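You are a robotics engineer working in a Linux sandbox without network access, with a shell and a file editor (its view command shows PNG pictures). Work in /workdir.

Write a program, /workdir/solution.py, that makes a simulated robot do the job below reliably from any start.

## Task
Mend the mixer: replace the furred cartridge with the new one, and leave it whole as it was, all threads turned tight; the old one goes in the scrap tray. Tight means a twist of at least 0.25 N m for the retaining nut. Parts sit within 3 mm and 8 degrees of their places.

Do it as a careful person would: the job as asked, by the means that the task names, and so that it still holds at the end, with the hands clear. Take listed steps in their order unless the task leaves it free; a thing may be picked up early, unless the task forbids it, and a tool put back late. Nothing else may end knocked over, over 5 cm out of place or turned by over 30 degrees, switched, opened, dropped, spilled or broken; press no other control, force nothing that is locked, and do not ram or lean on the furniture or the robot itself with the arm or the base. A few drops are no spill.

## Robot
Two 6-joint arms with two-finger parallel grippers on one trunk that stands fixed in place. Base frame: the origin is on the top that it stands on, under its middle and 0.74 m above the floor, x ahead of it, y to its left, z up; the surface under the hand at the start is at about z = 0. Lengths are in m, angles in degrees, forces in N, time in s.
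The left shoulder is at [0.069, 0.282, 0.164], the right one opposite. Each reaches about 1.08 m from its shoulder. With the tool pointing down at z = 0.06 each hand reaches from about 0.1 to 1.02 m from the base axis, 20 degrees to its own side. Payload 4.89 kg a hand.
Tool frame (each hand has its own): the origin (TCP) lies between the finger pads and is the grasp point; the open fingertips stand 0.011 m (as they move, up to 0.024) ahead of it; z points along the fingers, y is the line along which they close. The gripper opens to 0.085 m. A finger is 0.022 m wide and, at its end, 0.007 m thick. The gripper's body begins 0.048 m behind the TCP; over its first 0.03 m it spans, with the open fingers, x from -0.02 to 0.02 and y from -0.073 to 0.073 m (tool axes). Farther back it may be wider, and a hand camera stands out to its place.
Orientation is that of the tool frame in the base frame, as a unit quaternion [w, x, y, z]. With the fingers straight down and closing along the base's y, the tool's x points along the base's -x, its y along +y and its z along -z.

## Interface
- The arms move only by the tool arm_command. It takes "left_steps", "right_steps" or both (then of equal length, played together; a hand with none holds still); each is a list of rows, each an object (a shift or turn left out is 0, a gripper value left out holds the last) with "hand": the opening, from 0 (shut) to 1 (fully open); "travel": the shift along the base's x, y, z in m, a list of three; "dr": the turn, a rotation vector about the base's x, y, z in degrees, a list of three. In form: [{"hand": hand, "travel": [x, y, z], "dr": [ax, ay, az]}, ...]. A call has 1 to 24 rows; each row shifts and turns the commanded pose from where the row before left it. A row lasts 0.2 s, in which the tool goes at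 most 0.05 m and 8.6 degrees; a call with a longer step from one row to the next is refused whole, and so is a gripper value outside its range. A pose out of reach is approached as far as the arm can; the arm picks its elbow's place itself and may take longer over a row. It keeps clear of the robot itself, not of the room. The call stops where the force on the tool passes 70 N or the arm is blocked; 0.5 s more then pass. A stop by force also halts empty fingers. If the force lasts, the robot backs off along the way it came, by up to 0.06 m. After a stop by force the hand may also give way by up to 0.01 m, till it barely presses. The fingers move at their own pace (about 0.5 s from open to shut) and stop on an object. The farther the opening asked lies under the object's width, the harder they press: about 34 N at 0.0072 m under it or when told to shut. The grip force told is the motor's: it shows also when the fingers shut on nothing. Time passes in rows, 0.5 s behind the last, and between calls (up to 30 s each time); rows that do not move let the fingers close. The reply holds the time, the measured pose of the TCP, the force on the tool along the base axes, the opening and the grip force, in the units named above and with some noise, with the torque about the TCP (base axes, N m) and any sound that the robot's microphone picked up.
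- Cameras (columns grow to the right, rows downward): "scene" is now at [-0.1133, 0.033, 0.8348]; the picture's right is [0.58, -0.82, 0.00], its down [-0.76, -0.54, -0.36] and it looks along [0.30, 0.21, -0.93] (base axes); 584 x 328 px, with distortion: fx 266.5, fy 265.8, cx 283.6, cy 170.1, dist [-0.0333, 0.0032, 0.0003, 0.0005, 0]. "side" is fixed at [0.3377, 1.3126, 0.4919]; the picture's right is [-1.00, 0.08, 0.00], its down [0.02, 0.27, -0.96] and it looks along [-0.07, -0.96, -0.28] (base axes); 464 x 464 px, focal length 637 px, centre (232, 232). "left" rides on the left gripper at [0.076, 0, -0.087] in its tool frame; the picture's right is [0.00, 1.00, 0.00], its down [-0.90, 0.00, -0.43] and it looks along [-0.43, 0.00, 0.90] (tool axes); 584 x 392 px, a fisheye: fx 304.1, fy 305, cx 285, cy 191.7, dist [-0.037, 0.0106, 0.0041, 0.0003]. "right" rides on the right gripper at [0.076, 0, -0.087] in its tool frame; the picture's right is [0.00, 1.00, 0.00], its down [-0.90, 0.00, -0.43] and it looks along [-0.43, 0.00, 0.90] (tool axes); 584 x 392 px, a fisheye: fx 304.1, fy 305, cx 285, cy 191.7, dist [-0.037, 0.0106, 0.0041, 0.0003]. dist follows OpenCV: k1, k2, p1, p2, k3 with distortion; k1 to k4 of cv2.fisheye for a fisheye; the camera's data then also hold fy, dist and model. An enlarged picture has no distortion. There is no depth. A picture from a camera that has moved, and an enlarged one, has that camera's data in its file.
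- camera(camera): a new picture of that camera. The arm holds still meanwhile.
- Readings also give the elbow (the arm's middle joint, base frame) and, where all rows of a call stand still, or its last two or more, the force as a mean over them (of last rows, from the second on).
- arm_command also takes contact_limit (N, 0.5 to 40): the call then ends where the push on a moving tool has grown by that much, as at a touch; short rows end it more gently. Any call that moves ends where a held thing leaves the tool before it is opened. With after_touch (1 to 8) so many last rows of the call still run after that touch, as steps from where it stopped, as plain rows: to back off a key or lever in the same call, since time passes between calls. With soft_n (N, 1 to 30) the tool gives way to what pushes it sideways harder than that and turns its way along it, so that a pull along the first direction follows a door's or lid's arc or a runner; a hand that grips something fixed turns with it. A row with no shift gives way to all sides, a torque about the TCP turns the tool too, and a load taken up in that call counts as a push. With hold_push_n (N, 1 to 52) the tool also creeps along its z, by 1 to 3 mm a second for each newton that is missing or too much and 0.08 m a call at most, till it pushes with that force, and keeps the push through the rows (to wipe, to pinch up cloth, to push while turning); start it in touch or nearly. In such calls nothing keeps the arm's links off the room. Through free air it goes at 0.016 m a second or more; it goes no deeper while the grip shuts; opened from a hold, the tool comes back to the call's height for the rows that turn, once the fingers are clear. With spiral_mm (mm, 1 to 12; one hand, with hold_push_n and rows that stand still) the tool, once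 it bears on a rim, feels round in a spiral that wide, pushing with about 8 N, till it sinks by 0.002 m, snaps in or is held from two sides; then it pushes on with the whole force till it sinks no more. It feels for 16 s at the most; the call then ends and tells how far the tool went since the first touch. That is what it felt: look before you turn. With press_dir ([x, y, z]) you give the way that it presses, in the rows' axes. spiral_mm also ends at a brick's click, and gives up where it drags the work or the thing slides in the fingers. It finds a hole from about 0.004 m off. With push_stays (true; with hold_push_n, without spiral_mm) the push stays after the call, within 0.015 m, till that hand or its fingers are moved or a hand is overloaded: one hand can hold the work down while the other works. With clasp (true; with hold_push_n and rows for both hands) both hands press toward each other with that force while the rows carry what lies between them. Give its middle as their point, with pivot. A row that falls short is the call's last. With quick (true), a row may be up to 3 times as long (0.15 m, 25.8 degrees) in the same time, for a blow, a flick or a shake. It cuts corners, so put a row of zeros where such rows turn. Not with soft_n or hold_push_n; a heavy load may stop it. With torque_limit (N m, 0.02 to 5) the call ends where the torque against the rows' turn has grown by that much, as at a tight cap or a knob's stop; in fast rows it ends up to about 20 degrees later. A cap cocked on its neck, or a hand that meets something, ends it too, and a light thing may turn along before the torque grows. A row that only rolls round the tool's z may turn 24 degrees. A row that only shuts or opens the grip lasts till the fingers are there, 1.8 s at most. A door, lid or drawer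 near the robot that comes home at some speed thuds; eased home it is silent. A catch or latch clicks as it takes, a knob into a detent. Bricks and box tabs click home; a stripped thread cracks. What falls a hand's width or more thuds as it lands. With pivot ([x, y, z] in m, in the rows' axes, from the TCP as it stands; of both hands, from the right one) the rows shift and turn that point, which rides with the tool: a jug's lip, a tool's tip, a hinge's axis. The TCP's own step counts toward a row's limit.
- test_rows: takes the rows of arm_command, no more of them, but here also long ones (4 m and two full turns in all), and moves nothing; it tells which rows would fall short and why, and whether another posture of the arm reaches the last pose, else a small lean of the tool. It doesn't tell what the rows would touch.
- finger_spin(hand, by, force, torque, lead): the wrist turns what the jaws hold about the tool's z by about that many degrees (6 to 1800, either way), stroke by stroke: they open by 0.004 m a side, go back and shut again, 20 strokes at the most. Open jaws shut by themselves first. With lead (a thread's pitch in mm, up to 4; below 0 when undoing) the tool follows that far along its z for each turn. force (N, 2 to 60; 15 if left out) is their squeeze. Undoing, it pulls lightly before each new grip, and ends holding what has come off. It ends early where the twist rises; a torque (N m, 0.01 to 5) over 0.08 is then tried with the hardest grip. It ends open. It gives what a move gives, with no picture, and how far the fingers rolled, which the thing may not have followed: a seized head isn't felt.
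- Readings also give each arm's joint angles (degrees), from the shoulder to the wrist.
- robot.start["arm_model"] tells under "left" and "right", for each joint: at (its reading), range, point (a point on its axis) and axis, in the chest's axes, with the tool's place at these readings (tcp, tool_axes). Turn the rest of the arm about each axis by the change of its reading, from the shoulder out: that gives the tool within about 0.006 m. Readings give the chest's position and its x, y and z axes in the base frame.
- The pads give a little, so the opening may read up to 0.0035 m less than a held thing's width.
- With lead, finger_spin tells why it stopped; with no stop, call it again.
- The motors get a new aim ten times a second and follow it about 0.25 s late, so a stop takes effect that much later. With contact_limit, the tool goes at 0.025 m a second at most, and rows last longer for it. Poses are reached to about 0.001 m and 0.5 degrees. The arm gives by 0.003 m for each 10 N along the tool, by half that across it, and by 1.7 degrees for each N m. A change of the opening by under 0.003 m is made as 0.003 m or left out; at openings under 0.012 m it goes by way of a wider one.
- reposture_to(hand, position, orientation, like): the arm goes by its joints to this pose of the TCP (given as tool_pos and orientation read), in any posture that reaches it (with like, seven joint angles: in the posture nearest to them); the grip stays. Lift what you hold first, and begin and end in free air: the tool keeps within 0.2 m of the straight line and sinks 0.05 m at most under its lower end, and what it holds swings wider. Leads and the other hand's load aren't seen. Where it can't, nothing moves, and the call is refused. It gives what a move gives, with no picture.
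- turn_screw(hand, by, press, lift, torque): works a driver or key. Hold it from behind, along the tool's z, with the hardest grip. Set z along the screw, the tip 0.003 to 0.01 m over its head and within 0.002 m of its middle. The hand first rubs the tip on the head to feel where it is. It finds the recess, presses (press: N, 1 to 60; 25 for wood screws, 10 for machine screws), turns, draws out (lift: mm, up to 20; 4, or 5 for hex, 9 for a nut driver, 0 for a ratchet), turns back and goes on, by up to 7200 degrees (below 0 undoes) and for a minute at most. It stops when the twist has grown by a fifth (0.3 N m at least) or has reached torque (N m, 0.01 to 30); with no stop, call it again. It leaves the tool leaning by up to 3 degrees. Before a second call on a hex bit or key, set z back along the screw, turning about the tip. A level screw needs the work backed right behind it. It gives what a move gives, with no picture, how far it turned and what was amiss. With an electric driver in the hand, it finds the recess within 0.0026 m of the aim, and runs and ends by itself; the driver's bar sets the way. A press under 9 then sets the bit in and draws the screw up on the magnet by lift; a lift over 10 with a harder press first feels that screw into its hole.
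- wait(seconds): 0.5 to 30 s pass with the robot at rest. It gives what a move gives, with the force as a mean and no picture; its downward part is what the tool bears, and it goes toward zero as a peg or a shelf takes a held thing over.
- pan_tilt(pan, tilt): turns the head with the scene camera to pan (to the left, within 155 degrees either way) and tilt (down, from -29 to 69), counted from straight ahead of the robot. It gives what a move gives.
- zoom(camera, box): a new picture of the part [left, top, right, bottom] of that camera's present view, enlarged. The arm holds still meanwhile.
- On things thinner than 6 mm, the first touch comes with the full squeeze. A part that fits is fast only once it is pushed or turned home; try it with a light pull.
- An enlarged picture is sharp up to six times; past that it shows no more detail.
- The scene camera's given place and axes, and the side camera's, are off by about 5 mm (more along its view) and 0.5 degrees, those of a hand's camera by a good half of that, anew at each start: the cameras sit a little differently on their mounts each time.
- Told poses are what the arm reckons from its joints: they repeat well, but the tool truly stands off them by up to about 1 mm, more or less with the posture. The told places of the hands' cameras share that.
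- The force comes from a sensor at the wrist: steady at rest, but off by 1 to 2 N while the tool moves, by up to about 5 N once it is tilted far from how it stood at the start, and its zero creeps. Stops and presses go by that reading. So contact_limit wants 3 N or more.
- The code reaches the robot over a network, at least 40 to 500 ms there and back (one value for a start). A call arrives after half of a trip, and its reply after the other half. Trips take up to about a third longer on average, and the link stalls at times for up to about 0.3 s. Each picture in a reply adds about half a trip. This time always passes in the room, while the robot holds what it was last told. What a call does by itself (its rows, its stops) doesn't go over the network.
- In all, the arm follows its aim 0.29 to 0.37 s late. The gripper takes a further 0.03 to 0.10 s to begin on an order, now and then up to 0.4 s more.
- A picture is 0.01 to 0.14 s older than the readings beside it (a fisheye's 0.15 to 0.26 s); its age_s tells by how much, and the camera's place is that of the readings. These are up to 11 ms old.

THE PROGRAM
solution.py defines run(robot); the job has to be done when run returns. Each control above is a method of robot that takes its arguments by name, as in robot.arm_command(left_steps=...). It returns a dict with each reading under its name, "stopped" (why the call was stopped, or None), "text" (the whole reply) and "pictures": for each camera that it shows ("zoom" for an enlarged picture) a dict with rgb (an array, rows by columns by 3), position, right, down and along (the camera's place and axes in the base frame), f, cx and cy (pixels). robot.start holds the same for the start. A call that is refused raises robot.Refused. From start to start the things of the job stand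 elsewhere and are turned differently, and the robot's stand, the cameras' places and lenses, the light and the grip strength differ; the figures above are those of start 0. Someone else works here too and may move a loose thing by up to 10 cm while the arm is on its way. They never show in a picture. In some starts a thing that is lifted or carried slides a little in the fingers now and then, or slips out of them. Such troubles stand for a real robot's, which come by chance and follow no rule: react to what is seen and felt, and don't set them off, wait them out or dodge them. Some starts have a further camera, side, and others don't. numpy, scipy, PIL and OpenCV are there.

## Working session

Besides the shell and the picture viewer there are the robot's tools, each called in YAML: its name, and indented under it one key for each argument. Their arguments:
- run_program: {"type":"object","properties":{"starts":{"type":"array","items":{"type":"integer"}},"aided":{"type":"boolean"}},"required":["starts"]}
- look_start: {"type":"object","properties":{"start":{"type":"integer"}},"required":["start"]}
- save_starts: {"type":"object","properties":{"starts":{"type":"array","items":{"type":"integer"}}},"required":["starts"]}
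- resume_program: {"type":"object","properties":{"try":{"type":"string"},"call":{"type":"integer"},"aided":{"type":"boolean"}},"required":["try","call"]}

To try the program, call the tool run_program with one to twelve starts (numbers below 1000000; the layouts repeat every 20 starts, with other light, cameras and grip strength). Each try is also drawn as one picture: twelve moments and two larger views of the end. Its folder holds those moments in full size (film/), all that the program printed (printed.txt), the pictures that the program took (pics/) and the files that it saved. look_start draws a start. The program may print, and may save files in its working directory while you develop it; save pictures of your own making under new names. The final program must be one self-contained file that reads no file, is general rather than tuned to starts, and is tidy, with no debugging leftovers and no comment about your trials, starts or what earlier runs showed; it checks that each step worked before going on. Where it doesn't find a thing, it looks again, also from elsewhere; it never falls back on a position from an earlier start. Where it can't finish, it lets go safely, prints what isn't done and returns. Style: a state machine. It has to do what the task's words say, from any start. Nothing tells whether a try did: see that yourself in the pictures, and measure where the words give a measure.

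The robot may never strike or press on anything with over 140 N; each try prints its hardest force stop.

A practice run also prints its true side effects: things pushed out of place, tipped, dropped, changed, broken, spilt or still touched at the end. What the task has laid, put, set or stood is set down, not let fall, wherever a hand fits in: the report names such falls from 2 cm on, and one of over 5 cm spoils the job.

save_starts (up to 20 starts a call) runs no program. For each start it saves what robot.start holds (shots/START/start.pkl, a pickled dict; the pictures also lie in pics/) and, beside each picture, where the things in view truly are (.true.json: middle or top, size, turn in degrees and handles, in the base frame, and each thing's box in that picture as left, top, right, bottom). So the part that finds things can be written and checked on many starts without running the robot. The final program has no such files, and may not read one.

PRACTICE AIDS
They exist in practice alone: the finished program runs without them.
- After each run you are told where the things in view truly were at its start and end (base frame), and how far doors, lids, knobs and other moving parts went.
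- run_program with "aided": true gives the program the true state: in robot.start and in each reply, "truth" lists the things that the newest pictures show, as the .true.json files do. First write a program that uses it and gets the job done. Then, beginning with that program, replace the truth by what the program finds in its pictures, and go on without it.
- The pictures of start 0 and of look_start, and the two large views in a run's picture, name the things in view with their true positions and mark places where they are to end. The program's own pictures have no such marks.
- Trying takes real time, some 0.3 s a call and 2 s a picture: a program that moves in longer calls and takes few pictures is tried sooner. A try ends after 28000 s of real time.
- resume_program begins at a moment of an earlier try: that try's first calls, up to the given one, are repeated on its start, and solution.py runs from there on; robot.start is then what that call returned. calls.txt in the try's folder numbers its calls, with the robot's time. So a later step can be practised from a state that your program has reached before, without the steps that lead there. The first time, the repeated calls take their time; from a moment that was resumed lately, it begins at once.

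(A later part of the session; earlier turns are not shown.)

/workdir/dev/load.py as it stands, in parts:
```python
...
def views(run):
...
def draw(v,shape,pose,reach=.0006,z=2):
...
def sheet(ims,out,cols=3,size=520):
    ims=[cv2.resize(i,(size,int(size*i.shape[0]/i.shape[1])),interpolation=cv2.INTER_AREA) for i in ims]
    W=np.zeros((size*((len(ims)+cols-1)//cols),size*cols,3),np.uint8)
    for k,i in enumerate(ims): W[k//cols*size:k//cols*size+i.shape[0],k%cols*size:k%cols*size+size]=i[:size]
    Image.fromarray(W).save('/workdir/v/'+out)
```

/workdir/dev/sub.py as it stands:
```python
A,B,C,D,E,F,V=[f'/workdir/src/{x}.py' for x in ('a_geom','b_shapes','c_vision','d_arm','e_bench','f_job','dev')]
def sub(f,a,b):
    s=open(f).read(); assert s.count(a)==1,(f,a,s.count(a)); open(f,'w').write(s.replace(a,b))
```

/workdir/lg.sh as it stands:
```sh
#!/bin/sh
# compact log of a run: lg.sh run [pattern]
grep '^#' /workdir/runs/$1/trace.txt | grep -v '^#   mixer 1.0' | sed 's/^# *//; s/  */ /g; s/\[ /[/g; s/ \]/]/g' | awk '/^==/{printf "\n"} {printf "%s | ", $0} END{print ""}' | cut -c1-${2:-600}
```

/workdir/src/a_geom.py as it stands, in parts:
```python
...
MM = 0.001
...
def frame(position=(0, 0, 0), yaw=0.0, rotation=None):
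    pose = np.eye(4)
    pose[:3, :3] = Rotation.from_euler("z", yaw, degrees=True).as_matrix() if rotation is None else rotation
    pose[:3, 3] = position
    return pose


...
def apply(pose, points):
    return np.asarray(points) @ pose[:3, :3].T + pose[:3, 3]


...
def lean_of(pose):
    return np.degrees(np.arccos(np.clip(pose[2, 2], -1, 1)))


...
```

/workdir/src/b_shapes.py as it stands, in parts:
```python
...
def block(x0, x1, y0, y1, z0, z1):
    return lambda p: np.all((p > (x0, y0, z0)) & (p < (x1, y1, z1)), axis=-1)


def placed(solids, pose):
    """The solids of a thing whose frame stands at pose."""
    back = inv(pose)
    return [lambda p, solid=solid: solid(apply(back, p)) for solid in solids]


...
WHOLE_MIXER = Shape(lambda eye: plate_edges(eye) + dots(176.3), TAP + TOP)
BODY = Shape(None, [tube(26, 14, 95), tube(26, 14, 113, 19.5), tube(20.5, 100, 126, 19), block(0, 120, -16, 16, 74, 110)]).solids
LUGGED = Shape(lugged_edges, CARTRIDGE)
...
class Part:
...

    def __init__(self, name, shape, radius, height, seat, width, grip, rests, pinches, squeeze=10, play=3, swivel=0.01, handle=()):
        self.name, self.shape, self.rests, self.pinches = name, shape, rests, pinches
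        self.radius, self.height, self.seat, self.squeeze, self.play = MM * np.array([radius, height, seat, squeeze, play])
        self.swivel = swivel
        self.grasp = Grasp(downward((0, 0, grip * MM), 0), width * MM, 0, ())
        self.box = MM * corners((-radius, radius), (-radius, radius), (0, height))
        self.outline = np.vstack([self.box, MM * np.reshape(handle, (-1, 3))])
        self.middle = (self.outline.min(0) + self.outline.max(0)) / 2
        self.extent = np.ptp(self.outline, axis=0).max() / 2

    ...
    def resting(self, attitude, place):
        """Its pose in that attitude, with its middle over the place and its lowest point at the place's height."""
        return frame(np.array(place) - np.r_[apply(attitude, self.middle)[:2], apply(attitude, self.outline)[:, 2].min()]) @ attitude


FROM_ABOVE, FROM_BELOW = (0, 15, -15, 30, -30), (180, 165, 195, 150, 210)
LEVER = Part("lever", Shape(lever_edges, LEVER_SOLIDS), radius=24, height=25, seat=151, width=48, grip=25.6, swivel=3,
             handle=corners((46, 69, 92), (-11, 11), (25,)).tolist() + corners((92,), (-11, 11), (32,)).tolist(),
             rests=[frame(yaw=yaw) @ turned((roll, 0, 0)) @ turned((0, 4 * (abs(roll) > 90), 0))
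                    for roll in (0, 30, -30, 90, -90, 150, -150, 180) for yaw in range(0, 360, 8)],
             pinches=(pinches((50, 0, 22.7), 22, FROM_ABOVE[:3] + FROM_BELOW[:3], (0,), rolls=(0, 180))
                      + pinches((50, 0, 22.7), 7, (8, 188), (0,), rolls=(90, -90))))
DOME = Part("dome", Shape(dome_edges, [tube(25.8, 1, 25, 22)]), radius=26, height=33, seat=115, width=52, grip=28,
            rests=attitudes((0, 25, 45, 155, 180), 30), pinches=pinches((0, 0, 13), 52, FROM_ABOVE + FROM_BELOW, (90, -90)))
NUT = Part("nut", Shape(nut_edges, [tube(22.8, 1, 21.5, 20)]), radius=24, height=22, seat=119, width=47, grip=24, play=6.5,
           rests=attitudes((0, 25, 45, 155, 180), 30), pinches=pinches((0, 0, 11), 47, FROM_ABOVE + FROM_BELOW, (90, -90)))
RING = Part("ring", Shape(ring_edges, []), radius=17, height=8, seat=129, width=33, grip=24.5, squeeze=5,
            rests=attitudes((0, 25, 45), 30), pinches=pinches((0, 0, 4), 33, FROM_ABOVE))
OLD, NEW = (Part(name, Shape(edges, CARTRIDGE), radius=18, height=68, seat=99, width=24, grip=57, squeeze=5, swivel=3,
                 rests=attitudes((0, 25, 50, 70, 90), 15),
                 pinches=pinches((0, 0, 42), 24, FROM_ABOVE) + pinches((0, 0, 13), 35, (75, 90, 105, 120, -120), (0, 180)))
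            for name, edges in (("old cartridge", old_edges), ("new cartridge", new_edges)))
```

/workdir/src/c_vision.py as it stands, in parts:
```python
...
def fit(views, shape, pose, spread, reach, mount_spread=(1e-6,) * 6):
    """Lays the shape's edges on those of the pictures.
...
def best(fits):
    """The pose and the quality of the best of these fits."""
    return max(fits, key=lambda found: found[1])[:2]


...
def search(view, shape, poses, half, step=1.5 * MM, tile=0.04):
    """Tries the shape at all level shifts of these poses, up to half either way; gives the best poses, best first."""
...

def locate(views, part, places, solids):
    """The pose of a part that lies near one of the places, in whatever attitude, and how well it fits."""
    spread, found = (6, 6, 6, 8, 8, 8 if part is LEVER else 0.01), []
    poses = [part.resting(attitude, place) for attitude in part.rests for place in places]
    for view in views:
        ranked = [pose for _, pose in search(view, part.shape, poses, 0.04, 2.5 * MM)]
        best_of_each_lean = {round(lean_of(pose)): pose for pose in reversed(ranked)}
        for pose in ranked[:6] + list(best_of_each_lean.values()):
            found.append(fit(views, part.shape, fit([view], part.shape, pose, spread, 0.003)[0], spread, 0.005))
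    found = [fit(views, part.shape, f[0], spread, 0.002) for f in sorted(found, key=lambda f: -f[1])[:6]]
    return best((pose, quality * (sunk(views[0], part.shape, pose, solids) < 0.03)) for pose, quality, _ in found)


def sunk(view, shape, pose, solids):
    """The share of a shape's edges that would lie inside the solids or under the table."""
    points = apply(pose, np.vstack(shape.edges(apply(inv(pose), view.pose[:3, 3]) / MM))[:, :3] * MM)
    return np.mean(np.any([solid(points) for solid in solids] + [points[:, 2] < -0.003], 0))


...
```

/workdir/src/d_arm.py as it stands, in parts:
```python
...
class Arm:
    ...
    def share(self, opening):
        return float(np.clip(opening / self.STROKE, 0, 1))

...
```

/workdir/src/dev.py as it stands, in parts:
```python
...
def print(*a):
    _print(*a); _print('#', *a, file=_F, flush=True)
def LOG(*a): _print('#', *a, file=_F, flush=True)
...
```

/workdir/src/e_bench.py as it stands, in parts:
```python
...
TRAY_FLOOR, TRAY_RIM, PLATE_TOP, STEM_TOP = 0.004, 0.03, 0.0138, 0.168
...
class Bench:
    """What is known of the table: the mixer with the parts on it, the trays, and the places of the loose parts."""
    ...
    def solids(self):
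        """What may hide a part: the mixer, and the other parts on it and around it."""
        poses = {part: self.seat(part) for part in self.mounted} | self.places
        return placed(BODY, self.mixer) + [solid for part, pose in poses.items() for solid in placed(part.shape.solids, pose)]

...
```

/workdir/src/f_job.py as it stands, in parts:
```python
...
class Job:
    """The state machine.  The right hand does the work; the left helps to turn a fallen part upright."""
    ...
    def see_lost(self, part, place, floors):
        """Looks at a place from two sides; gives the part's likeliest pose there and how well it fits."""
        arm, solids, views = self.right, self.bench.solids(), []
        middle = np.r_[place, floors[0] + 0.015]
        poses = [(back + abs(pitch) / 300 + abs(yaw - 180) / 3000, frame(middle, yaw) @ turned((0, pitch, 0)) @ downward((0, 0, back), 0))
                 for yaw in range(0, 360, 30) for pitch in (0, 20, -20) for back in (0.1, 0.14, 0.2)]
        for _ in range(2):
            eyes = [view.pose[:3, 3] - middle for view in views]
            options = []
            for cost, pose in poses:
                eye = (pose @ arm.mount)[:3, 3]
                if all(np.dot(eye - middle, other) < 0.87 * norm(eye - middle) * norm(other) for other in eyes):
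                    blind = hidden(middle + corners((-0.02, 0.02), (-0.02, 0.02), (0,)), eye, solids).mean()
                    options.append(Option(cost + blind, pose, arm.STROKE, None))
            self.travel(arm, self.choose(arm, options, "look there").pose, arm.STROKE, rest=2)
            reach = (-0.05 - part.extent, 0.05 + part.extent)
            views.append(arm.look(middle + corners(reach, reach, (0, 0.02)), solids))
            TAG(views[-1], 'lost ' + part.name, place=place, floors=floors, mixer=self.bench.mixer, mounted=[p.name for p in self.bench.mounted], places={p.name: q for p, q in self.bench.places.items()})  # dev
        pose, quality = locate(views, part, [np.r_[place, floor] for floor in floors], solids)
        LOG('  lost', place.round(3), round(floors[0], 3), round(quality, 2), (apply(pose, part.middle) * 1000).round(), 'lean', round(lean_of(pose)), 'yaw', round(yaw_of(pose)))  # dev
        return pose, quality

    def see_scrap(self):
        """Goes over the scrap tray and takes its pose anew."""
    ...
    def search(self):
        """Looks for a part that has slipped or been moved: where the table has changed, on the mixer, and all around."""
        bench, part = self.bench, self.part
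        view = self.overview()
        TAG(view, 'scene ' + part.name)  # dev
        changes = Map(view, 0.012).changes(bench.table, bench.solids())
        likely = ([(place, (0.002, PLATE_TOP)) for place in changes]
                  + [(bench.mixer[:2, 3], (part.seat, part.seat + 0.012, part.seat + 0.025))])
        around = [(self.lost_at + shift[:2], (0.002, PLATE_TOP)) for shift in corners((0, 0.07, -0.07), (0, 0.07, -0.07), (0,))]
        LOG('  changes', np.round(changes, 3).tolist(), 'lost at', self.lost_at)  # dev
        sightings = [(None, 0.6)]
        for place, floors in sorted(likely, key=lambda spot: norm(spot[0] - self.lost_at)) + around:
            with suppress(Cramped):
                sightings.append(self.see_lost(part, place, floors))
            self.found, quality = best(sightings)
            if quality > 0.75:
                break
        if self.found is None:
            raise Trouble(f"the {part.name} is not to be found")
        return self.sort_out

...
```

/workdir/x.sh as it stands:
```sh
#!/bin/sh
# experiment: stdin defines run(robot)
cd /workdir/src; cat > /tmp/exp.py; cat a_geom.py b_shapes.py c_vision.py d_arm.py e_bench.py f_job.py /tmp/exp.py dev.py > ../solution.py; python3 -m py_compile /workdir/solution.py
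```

```bash
cd /workdir && grep -B5 'Traceback' runs/030_start18/trace.txt | grep -v true | tail -4 | cut -c1-220; grep -B14 -m1 'left the tool' runs/030_start18/trace.txt | grep -E '^ *[0-9]+ arm|dome|^#' | sed 's/ j6=[^ ]*//' | cut -c1-200 | tail -6; cd dev; cat > lost.py <<'E'
from load import *
import re
KEY={'lever':'tap lever','dome':'dome cover','nut':'retaining nut','ring':'thrust ring','old cartridge':'furred cartridge','new cartridge':'new cartridge'}
P={p.name:p for p in (LEVER,DOME,NUT,RING,OLD,NEW)}
def cases(run):
    L=[v for v in views(run) if v.tag.startswith('lost') and 'mixer' in v.meta]
    for a,b in zip(L[::2],L[1::2]):
        m=a.meta; B=Bench(); B.mixer=m['mixer']; B.mounted=[P[n] for n in m['mounted']]; B.places={P[n]:q for n,q in m['places'].items()}
        S=B.solids(); a.blinds+=S; b.blinds+=S
        part=P[a.tag[5:]]; t=b.truth.get(KEY[part.name]) or a.truth.get(KEY[part.name])
        there=bool(t) and norm(np.array(t['centre'][:2])-m['place'])<.045+(part is LEVER)*.02 and (t['centre'][2]>.1)==(m['floors'][0]>.05)
        yield [a,b],part,m,B,t,there
def one(run):
    out=[]
    for V,part,m,B,t,there in cases(run):
        t0=time.time(); p,q=locate(V,part,[np.r_[m['place'],f] for f in m['floors']],B.solids())
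        e=norm(apply(p,part.middle)-t['centre'])*1000 if t else -1
        out.append(f"{part.name[:5]} {'S' if m['floors'][0]>.05 else 'T'}{'+' if there else '-'} q{q:.2f} e{e:.0f} l{lean_of(p):.0f}/{t['tilt'] if t else ''} {time.time()-t0:.0f}s")
    return run+': '+' | '.join(out)
if __name__=='__main__':
    from multiprocessing import Pool
    cv2.setNumThreads(1)
    for s in Pool(2).imap(one,sys.argv[1:]): print(s,flush=True)
E
OMP_NUM_THREADS=1 OPENBLAS_NUM_THREADS=1 timeout 570 python3 lost.py 030_start4 030_start9 030_start18
```

```text
  66 arm_com r n=7 d=[ 0.  0. 12.] r=[ 0.  0. -0.]  contact_limit=8 -> t=109.1 p=[0.2601, 0.1257, 0.1629] F=[0.3, 0.7, -0.9] M=[-0.1, 0.03, 0.0] w=0.052 g=26.4
        true dome cover [0.26, 0.126, 0.151] yaw -105.0 tilt 0
  67 arm_com r n=1 d=[ 0.   0.  41.1] r=[0. 0. 0.]   -> t=110.3 p=[0.2604, 0.1257, 0.2037] F=[0.5, 0.8, -0.2] M=[-0.12, 0.05, 0.0] w=0.052 g=26.8
        true dome cover [0.26, 0.126, 0.192] yaw -105.0 tilt 0
        true dome cover [0.26, 0.127, 0.192] yaw -105.0 tilt 0
  69 arm_com r n=17 d=[ 211.6 -185.7 -140.7] r=[ 0.2  0.2 15.6]   -> t=114.9 p=[0.4717, -0.0597, 0.0637] F=[-0.6, 1.0, 0.1] M=[-0.15, -0.09, 0.03] w=0.042 g=0.1
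030_start4: lever S- q0.27 e243 l5/0 19s | lever T+ q0.68 e1 l0/0 15s | dome S+ q0.82 e1 l1/0 5s | dome S- q0.00 e205 l3/0 6s | dome T+ q0.85 e1 l0/0 5s | nut S+ q0.82 e0 l0/0 5s | nut S- q0.00 e190 l18/0 5s | nut T+ q0.84 e1 l0/0 4s | ring S+ q0.80 e1 l3/0 3s | ring S- q0.00 e186 l26/0 4s | ring T+ q0.97 e1 l0/0 3s | old c S+ q0.00 e1 l0/0 7s | old c S- q0.46 e274 l26/0 7s | old c T+ q0.50 e37 l1/0 6s | ring S- q0.00 e184 l7/0 3s
030_start9: lever S- q0.25 e241 l141/0 18s | lever T+ q0.53 e3 l3/0 15s | dome S+ q0.79 e1 l1/0 6s | dome S- q0.00 e207 l2/0 6s | dome T+ q0.75 e1 l0/0 5s | nut S+ q0.86 e0 l0/0 5s | nut S- q0.43 e321 l9/0 5s | nut T+ q0.86 e0 l1/0 5s | ring S+ q0.81 e1 l2/0 4s | ring S- q0.00 e192 l43/0 4s | ring T+ q0.62 e3 l10/0 3s | old c S+ q0.00 e1 l0/0 7s | old c S- q0.39 e295 l27/0 8s | old c T+ q0.85 e2 l0/0 6s | ring S- q0.00 e185 l13/0 4s
030_start18: lever S- q0.28 e229 l9/0 20s | lever T+ q0.67 e2 l0/0 15s | dome S+ q0.82 e2 l1/0 6s
```

```bash
cd /workdir/dev && python3 - <<'EOF'
from sub import *
sub(B,"block(0, 120, -16, 16, 74, 110)]","block(24, 120, -16, 16, 74, 110)]")
EOF
cat > t.py <<'E'
from lost import *
ims=[]
for run,name in (('030_start4','old cartridge'),('030_start9','ring'),('030_start9','lever')):
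    for V,part,m,B,t,there in cases(run):
        if part.name==name and there and m['floors'][0]<.05:
            p,q=locate(V,part,[np.r_[m['place'],f] for f in m['floors']],B.solids())
            c=np.array(t['centre']); z=TRAY_FLOOR if part is OLD else 0
            g=frame(yaw=t['yaw']-90); g=frame(np.r_[c[:2]-apply(g,part.middle)[:2],z])@g
            sp=(6,6,6,8,8,8 if part is LEVER else .01)
            a=fit(V,part.shape,g,sp,.002); print(name,round(q,2),p[:3,3],'from truth',round(a[1],2),a[0][:3,3],round(lean_of(a[0])),[round(fit([v],part.shape,g,sp,.002)[1],2) for v in V])
            ims+=[draw(v,part.shape,p) for v in V]
sheet(ims,'a.png',3,440)
E
python3 t.py
```

```text
old cartridge 0.5 [ 0.36  -0.182  0.005] from truth 0.46 [ 0.324 -0.187  0.004] 0 [0.9, 0.07]
ring 0.62 [0.295 0.02  0.003] from truth 0.88 [0.295 0.021 0.   ] 0 [0.88, 0.88]
lever 0.53 [ 0.426  0.069 -0.001] from truth 0.56 [ 0.425  0.068 -0.   ] 1 [0.56, 0.54]
```

View /workdir/v/a.png

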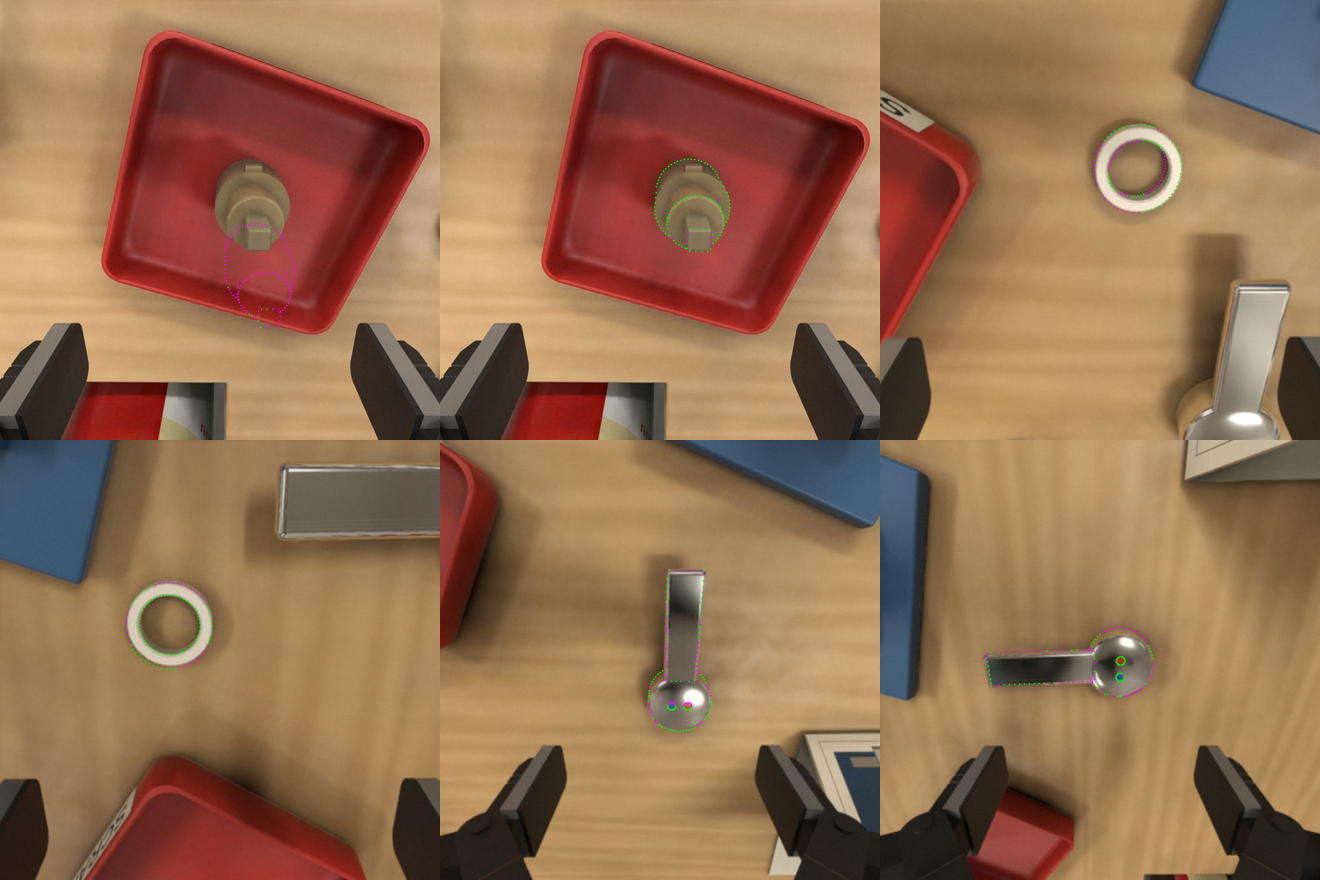

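```bash
cd /workdir/dev && sed -i 's/^        k=j$/        k=j+1/' load.py && python3 - <<'EOF'
from sub import *
s=open(C).read(); i=s.index("def locate("); j=s.index("def sunk(")
s=s[:i]+'''def locate(views, part, places, solids):
    """The pose of a part that lies near one of the places, in whatever attitude, and how well it fits."""
    swivel = 8 if part is LEVER else 0.01
    shifted, tilted, found = (6, 6, 6, 0.01, 0.01, swivel), (6, 6, 6, 8, 8, swivel), []
    poses = [part.resting(attitude, place) for attitude in part.rests for place in places]
    for view in views:
        ranked = [pose for _, pose in search(view, part.shape, poses, 0.04, 2.5 * MM)]
        best_of_each_lean = {round(lean_of(pose)): pose for pose in reversed(ranked)}
        for pose in ranked[:5] + list(best_of_each_lean.values()):
            for spread in (shifted, tilted):
                found.append(fit(views, part.shape, fit([view], part.shape, pose, spread, 0.003)[0], spread, 0.004))
    found = [fit(views, part.shape, f[0], tilted, 0.0015) for f in sorted(found, key=lambda f: -f[1])[:8]]
    return best((pose, quality * (sunk(views[0], part.shape, pose, solids) < 0.03)) for pose, quality, _ in found)


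'''+s[j:]
open(C,'w').write(s)
EOF
cat > neg.py <<'E'
from lost import *
def one(run):
    out=[]
    for V,part,m,B,t,there in cases(run):
        if m['floors'][0]>.05: 
            if part is LEVER: continue
            p,q=locate(V,part,[np.r_[m['place'],f] for f in m['floors']],B.solids()); out.append(f"{part.name[:4]} S{'+' if there else '-'} {q:.2f}"); continue
        p,q=locate(V,part,[np.r_[m['place'],f] for f in m['floors']],B.solids()); s=f"\n {part.name[:4]} T+ {q:.2f} l{lean_of(p):.0f} neg:"
        B.places[part]=p; S=placed(part.shape.solids,p)
        for v in V: v.blinds+=S
        for o in (DOME,NUT,RING,NEW):
            if o is not part: s+=f" {o.name[:3]} {locate(V,o,[np.r_[m['place'],f] for f in m['floors']],B.solids())[1]:.2f}"
        out.append(s)
    return run+': '+' | '.join(out)
if __name__=='__main__':
    from multiprocessing import Pool
    cv2.setNumThreads(1)
    for s in Pool(2).imap(one,sys.argv[1:]): print(s,flush=True)
E
OMP_NUM_THREADS=1 OPENBLAS_NUM_THREADS=1 timeout 570 python3 neg.py 030_start4 030_start9
```

```text
030_start4: 
 leve T+ 0.69 l1 neg: dom 0.31 nut 0.00 rin 0.00 new 0.25 | dome S+ 0.82 | dome S- 0.00 | 
 dome T+ 0.85 l0 neg: nut 0.00 rin 0.43 new 0.29 | nut S+ 0.81 | nut S- 0.00 | 
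 nut T+ 0.83 l0 neg: dom 0.00 rin 0.33 new 0.25 | ring S+ 0.80 | ring S- 0.00 | 
 ring T+ 0.97 l0 neg: dom 0.29 nut 0.31 new 0.27 | old  S+ 0.72 | old  S- 0.47 | 
 old  T+ 0.82 l0 neg: dom 0.00 nut 0.00 rin 0.00 new 0.50 | ring S- 0.00
030_start9: 
 leve T+ 0.54 l0 neg: dom 0.29 nut 0.41 rin 0.40 new 0.22 | dome S+ 0.80 | dome S- 0.00 | 
 dome T+ 0.75 l0 neg: nut 0.00 rin 0.37 new 0.25 | nut S+ 0.87 | nut S- 0.40 | 
 nut T+ 0.86 l1 neg: dom 0.00 rin 0.37 new 0.00 | ring S+ 0.80 | ring S- 0.00 | 
 ring T+ 0.88 l0 neg: dom 0.27 nut 0.29 new 0.25 | old  S+ 0.70 | old  S- 0.39 | 
 old  T+ 0.85 l0 neg: dom 0.29 nut 0.00 rin 0.00 new 0.48 | ring S- 0.00
```

```bash
cd /workdir/dev && python3 - <<'EOF'
from sub import *
sub(B,"play=3, swivel=0.01, handle=()):","play=3, swivel=0.01, sure=0.65, handle=()):")
sub(B,"        self.swivel = swivel\n","        self.swivel, self.sure = swivel, sure\n")
sub(B,"grip=25.6, swivel=3,","grip=25.6, swivel=3, sure=0.48,")
sub(F,"sightings = [(None, 0.6)]","sightings = [(None, 0.8 * part.sure)]")
sub(F,"if quality > 0.75:","if quality > part.sure:")
sub(F,"""  # dev
        return pose, quality
""","""  # dev
        mistaken = any(norm(apply(pose, part.middle) - apply(at, other.middle)) < 0.015 for other, at in self.bench.places.items())
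        return pose, 0.0 if mistaken else quality
""")
EOF
cd .. && cat > dev/inject.py <<'E'
_JOB = []
def INJECT(r, k):
    job = _JOB[0]; arm = job.right; rows = k.get('right_steps')
    key = arm.load and job.steps and (arm.load.name, job.steps[0][1])
    if rows and key in _PLAN and len(k) == 1 and arm.load not in job.bench.mounted and sum(norm(x.get('travel', [0])) for x in rows) > 0.09:
        j = int(_PLAN.pop(key) * (len(rows) - 1))
        rows = rows[:j] + [dict(rows[j], hand=arm.share(arm.opening + 0.01))] + rows[j + 1:j + 2]
        out = dict(r.arm_command(right_steps=rows)); out['stopped'] = 'INJECTED: the held thing left the tool'
        LOG('  inject', out['right_tool_pos'])
        return out
    return r.arm_command(**k)
def run(robot):
    global _PLAN
    rng = np.random.default_rng(int(robot.start['pictures']['scene']['rgb'][::7, ::7].sum()) + _SEED)
    _PLAN = {(p.name, 'off' if p is OLD else 'on' if p is NEW else str(rng.choice(['off', 'on']))): rng.uniform() for p in _WHICH()}
    _JOB.append(Job(robot)); _JOB[0].run()
E
cat > inj.sh <<'E'
#!/bin/sh
# inj.sh seed "LEVER, DOME,"
{ echo "_SEED=$1"; echo "_WHICH=lambda: ($2)"; cat /workdir/dev/inject.py; } | /workdir/x.sh
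E
cat > tr.sh <<'E'
#!/bin/sh
# only the lines of a run that concern troubles
/workdir/lg.sh $1 3000 | grep -E 'Trouble|lost |pinch|give|Error|Not done|mended' | sed -E 's/changes \[.*\]\] lost at/at/; s/ \| (pull|rock|screwed|mixer) [^|]*//g; s/ \| (pull|rock|screwed|mixer) [^|]*//g; s/(seated|held|loose) ([0-9.]+) [^|]*/\1 \2 /g; s/ call [0-9]+//' | cut -c1-${2:-420}
E
chmod +x inj.sh tr.sh; ./inj.sh 0 "LEVER, DOME, NUT, RING, OLD, NEW"
```

```text
(no output)
```

run_program:
  starts: [18,2,3,6]
  aided: true

```text
start 18: the program ran to its end; ended at 531 s after 143 calls; force stops 0; side effects: none; picture: runs/031_start18/film.png
truly, at the start (base frame, m): guest room mixer middle [0.237, 0.133, 0.064], turned -105.0 degrees; new cartridge middle [0.273, 0.375, 0.038], turned -98.0 degrees; dome cover middle [0.26, 0.127, 0.131], turned -105.0 degrees; tap lever middle [0.227, 0.136, 0.167], turned -105.0 degrees; scrap top [0.295, -0.106, 0.004], turned -57.0 degrees; mixer leaflet middle [0.512, 0.373, 0.133], turned -97.0 degrees; spares tray middle [0.274, 0.374, 0.006], turned -98.0 degrees
truly, at the end (base frame, m): guest room mixer middle [0.237, 0.133, 0.064], turned -105.0 degrees; new cartridge middle [0.273, 0.375, 0.038], turned -98.0 degrees; dome cover middle [0.26, 0.127, 0.131], turned -105.0 degrees; tap lever middle [0.402, 0.137, 0.02], turned 135.0 degrees; furred cartridge middle [0.259, 0.127, 0.133], turned -105.0 degrees; scrap top [0.295, -0.106, 0.004], turned -57.0 degrees; mixer leaflet middle [0.513, 0.373, 0.133], turned -97.0 degrees; scrap tray middle [0.295, -0.106, 0.015], turned -57.0 degrees; spares tray middle [0.274, 0.374, 0.006], turned -98.0 degrees
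Trouble: the lever has slipped from the fingers
Trouble: the hand finds no way to take the lever
Trouble: the hand finds no way to take the lever
Trouble: the hand finds no way to take the lever
Trouble: the hand finds no way to take the lever
Trouble: the hand finds no way to take the lever
Not done: take the lever off, take the dome off, take the nut off, take the ring off, take the old cartridge off, put the new cartridge on, put the ring on, put the nut on, put the dome on, put the lever on

start 2: the program ran to its end; ended at 712 s after 375 calls; force stops 0; side effects: none; picture: runs/031_start2/film.png
truly, at the start (base frame, m): guest room mixer middle [0.23, 0.138, 0.064], turned -102.0 degrees; new cartridge middle [0.26, 0.36, 0.038], turned -55.0 degrees; dome cover middle [0.253, 0.133, 0.131], turned -102.0 degrees; tap lever middle [0.22, 0.141, 0.167], turned -102.0 degrees; scrap top [0.321, -0.116, 0.004], turned -107.0 degrees; mixer leaflet middle [0.585, 0.418, 0.133], turned -92.0 degrees; scrap tray middle [0.321, -0.116, 0.015], turned -107.0 degrees; plant bay light switch middle [0.46, -0.455, 0.344], turned to 18.0 degrees (shut 0.0, open 18.0)
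truly, at the end (base frame, m): guest room mixer middle [0.23, 0.138, 0.064], turned -102.0 degrees; new cartridge middle [0.252, 0.133, 0.133], turned -102.0 degrees; thrust ring middle [0.385, 0.091, 0.004], turned 73.0 degrees; retaining nut middle [0.489, -0.045, 0.011], turned 135.0 degrees; dome cover middle [0.361, 0.244, 0.016], turned -90.0 degrees; tap lever middle [0.424, 0.069, 0.016], turned -91.0 degrees; furred cartridge middle [0.321, -0.114, 0.021], turned 90.0 degrees; scrap top [0.321, -0.116, 0.004], turned -107.0 degrees; scrap tray middle [0.321, -0.116, 0.015], turned -107.0 degrees; spares tray middle [0.26, 0.361, 0.006], turned -55.0 degrees; mixer leaflet middle [0.585, 0.418, 0.133], turned -92.0 degrees
truly, parts that move: plant bay light switch turns from 0 (shut) to 18 (open) degrees: 18 at the start, 18 to 18 on the way, 18 at the end
Trouble: the lever has slipped from the fingers
Trouble: the old cartridge has slipped from the fingers
Trouble: the new cartridge has slipped from the fingers
Trouble: the ring is not where it was
Trouble: the hand finds no way to take the ring
Trouble: the hand finds no way to take the ring
Trouble: the hand finds no way to take the ring
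Trouble: the hand finds no way to take the ring
Trouble: the hand finds no way to take the ring
Not done: put the ring on, put the nut on, put the dome on, put the lever on

start 3: the program ran to its end; ended at 1310 s after 317 calls; force stops 0; side effects: none; picture: runs/031_start3/film.png
truly, at the start (base frame, m): guest room mixer middle [0.187, 0.075, 0.064], turned -146.0 degrees; new cartridge middle [0.313, 0.3, 0.038], turned -94.0 degrees; dome cover middle [0.201, 0.055, 0.131], turned -146.0 degrees; tap lever middle [0.182, 0.083, 0.167], turned -146.0 degrees; scrap top [0.32, -0.199, 0.004], turned -115.0 degrees; plant bay light switch middle [0.46, -0.455, 0.344], turned to 18.0 degrees (shut 0.0, open 18.0); scrap tray middle [0.32, -0.199, 0.015], turned -115.0 degrees; mixer leaflet middle [0.601, 0.358, 0.133], turned -90.0 degrees
truly, at the end (base frame, m): guest room mixer middle [0.187, 0.075, 0.064], turned -147.0 degrees; new cartridge middle [0.313, 0.3, 0.038], turned -94.0 degrees; dome cover middle [0.201, 0.055, 0.131], turned -147.0 degrees; tap lever middle [0.47, 0.279, 0.012], turned -9.0 degrees; furred cartridge middle [0.2, 0.055, 0.133], turned -147.0 degrees; scrap top [0.32, -0.199, 0.004], turned -115.0 degrees; mixer leaflet middle [0.601, 0.358, 0.133], turned -90.0 degrees; spares tray middle [0.315, 0.3, 0.006], turned -94.0 degrees; hatch frame middle [0.55, 0.23, -0.177], turned -90.0 degrees
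truly, parts that move: plant bay light switch turns from 0 (shut) to 18 (open) degrees: 18 at the start, 18 to 18 on the way, 18 at the end; teal welcome box front wall turns from 90 (shut) to 0 (open) degrees: -0 at the start, -0 to -0 on the way, -0 at the end
Trouble: the lever has slipped from the fingers
Trouble: the hand finds no way to take the lever
Trouble: the hand finds no way to take the lever
Trouble: the hand finds no way to take the lever
Trouble: the hand finds no way to take the lever
Trouble: the hand finds no way to take the lever
Not done: take the lever off, take the dome off, take the nut off, take the ring off, take the old cartridge off, put the new cartridge on, put the ring on, put the nut on, put the dome on, put the lever on

start 6: the program ran to its end; ended at 1870 s after 857 calls; force stops 0; side effects: mx worn was dropped, not set down; picture: runs/031_start6/film.png
truly, at the start (base frame, m): guest room mixer middle [0.224, -0.001, 0.064], turned -122.0 degrees; new cartridge middle [0.256, 0.309, 0.038], turned -72.0 degrees; dome cover middle [0.244, -0.014, 0.131], turned -122.0 degrees; tap lever middle [0.216, 0.004, 0.167], turned -122.0 degrees; scrap top [0.363, -0.214, 0.004], turned -113.0 degrees; plant bay light switch middle [0.46, -0.505, 0.344], turned to 18.0 degrees (shut 0.0, open 18.0); mixer leaflet middle [0.492, 0.42, 0.133], turned -93.0 degrees; scrap tray middle [0.363, -0.214, 0.015], turned -113.0 degrees
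truly, at the end (base frame, m): guest room mixer middle [0.224, -0.002, 0.064], turned -123.0 degrees; new cartridge middle [0.244, -0.014, 0.133], turned -123.0 degrees; thrust ring middle [0.245, -0.014, 0.133], turned -122.0 degrees; retaining nut middle [0.28, 0.164, 0.011], turned 126.0 degrees; dome cover middle [0.424, -0.06, 0.016], turned -90.0 degrees; tap lever middle [0.392, 0.1, 0.016], turned -90.0 degrees; furred cartridge middle [0.378, -0.212, 0.023], turned 118.0 degrees; scrap top [0.364, -0.215, 0.004], turned -113.0 degrees; scrap tray middle [0.364, -0.215, 0.015], turned -113.0 degrees; shampoo miniature middle [0.0, -0.31, 0.009], turned -91.0 degrees; tape carton middle [0.26, -0.41, 0.021], turned -79.0 degrees
truly, parts that move: plant bay light switch turns from 0 (shut) to 18 (open) degrees: 18 at the start, 18 to 18 on the way, 18 at the end
Trouble: the lever has slipped from the fingers
Trouble: the old cartridge has slipped from the fingers
Trouble: the new cartridge has slipped from the fingers
Trouble: the ring has slipped from the fingers
Trouble: the ring is not to be found
Trouble: the ring is not to be found
Trouble: the ring is not to be found
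Trouble: the ring is not to be found
Trouble: the ring is not to be found
Not done: put the ring on, put the nut on, put the dome on, put the lever on
```

```bash
cd /workdir && for r in 18 2 3; do echo "-- $r"; ./tr.sh 031_start$r 330 | head -$([ $r = 2 ] && echo 8 || echo 2); done; echo "-- 6"; ./tr.sh 031_start6 420 | head -8; cd dev; cat > t.py <<'E'
from lost import *
ims=[]
for run,name,k in (('031_start18','lever',0),('031_start2','ring',0),('031_start3','lever',0),('031_start6','ring',0)):
    C=[c for c in cases(run) if c[1].name==name and c[5]]
    if not C: print(run,'never in range'); continue
    V,part,m,B,t,there=C[k]
    p,q=locate(V,part,[np.r_[m['place'],f] for f in m['floors']],B.solids()); print(run,round(q,2),t['centre'],t['tilt'],p[:3,2])
    ims+=[draw(v,part.shape,p) for v in V]
sheet(ims,'a.png',4,400)
E
python3 t.py
```

```text
-- 18
== lever off 28.2 | seated 0.93 | pull -9.2 0.0 []| pull -2.3 5.7 ['heard: pop'] | inject [0.4585, 0.0523, 0.0628] | Trouble: the lever has slipped from the fingers | 
== lever off 53.3 | at [0.459 0.0519] | lost [0.42 0.08] 0.002 0.29 [443. 82. 23.] lean 90 yaw -45 | lost [0.456 0.124] 0.002 0.26 [432. 123. 29.] lean 90 yaw 151 | lost [0.416 0.12] 0.002 0.65 [402. 135. 19.] lean 90 yaw 143 | Trouble: the hand finds no way to take the lever | 
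-- 2
== lever off 23.2 | seated 0.92 | pull -12.6 0.0 []| pull -19.1 0.0 []| rock -1.2 6.8 ['heard: pop'] | inject [0.4291, 0.0773, 0.118] | Trouble: the lever has slipped from the fingers | 
== lever off 46.4 | at [0.4289 0.0773] | lost [0.42 0.088] 0.002 0.69 [447. 60. 12.] lean 176 yaw -23 | pinch [0.05 0. 0.0047] [-0. 0. 1.] tool [0.067 -0.0329 -0.9972] 157 | 
== lever off 87.9 | give [0.342 0.9397 0.] 0 0 | held 0.77 | laid [0.458 0.068 0.] [0.1 0.6 0.] -180 | 
== old cartridge off 253.9 | seated 0.88 | inject [0.3582, -0.1195, 0.2006] | Trouble: the old cartridge has slipped from the fingers | 
== old cartridge off 268.0 | at [0.3582 -0.1193] | lost [0.316 -0.008] 0.002 0.71 [330. 16. 17.] lean 93 yaw -116 | pinch [0.015 0. 0.013] [-1. 0. -0.] tool [-0.0198 -0.0408 -0.999] -116 | 
== new cartridge on 314.8 | loose 0.82 | lug 0.9 [259.4 360.3 4.] -144.2 | inject [0.2544, 0.2089, 0.1964] | Trouble: the new cartridge has slipped from the fingers | 
== new cartridge on 332.3 | at [0.2544 0.2091] | lost [0.268 0.232] 0.002 0.87 [284. 230. 18.] lean 90 yaw 129 | pinch [0.015 0. 0.013] [-1. 0. -0.] tool [0.2004 0.1629 -0.9661] 129 | 
== new cartridge on 367.5 | give [0. -0. -1.] 22 0 | held 0.83 | laid [0.392 0.148 -0.] [-0.3 0.1 0.6] 180 | 
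-- 3
== lever off 24.3 | seated 0.92 | pull -12.2 0.0 []| inject [0.2674, 0.0689, 0.2048] | Trouble: the lever has slipped from the fingers | 
== lever off 42.0 | at [0.2674 0.0689] | lost [0.288 0.048] 0.002 0.31 [247. 21. 33.] lean 142 yaw 35 | lost [0.248 0.1] 0.002 0.22 [222. 119. 44.] lean 72 yaw -62 | lost [0.2 0.055] 0.151 0.31 [175. 87. 177.] lean 147 yaw 124 | lost [0.224 0.132] 0.002 0.32 [186. 143. 42.] lean 87 yaw -134 | lost [0.1 -0.024] 0.002 0.21 [143. 1
-- 6
== lever off 26.9 | seated 0.9 | pull -15.8 0.0 []| inject [0.3005, 0.0209, 0.2046] | Trouble: the lever has slipped from the fingers | 
== lever off 44.3 | at [0.3002 0.0206] | lost [0.256 0.04] 0.002 0.28 [232. 66. 23.] lean 157 yaw -33 | lost [0.244 -0.014] 0.151 0.63 [214. 2. 168.] lean 1 yaw 151 | 
== old cartridge off 251.1 | seated 0.91 | inject [0.4058, -0.2241, 0.1997] | Trouble: the old cartridge has slipped from the fingers | 
== old cartridge off 265.9 | at [0.4058 -0.224] | lost [0.404 -0.208] 0.002 0.71 [378. -212. 22.] lean 90 yaw 28 | 
== new cartridge on 275.9 | loose 0.83 | lug 0.96 [257.3 308.8 4.] -161.3 | inject [0.2521, 0.187, 0.163] | Trouble: the new cartridge has slipped from the fingers | 
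== new cartridge on 303.7 | at [0.2522 0.1874] | lost [0.284 0.16] 0.002 0.21 [278. 170. 19.] lean 91 yaw -165 | lost [0.236 0.248] 0.002 0.74 [255. 274. 38.] lean 0 yaw 0 | 
== ring on 387.3 | loose 0.99 | inject [0.2443, -0.0151, 0.2344] | Trouble: the ring has slipped from the fingers | 
== ring on 402.5 | at [0.2443 -0.015] | lost [0.243 -0.014] 0.129 0.0 [245. -14. 134.] lean 3 yaw -150 | lost [0.26 0.032] 0.002 0.24 [274. 72. 27.] lean 46 yaw -120 | lost [0.336 -0.028] 0.002 0.17 [339. -18. 29.] lean 54 yaw 150 | lost [0.34 0.084] 0.002 0.0 [365. 96. 15.] lean 42 yaw -140 | lost [0.392 0.08] 0.002 0.33 [392. 93. 33.] lean 56 yaw -88 | lost [0.404 -0.092] 0.002 0.41 [425. -58. 29.] lean 21 yaw -176
031_start18 0.29 [0.402, 0.137, 0.02] 90 [ 0.742  0.671 -0.006]
031_start2 0.7 [0.385, 0.091, 0.004] 0 [-0.062  0.157  0.986]
031_start3 0.71 [0.47, 0.279, 0.012] 176 [ 0.049  0.111 -0.993]
031_start6 0.0 [0.245, -0.014, 0.133] 0 [-0.034  0.045  0.998]
```

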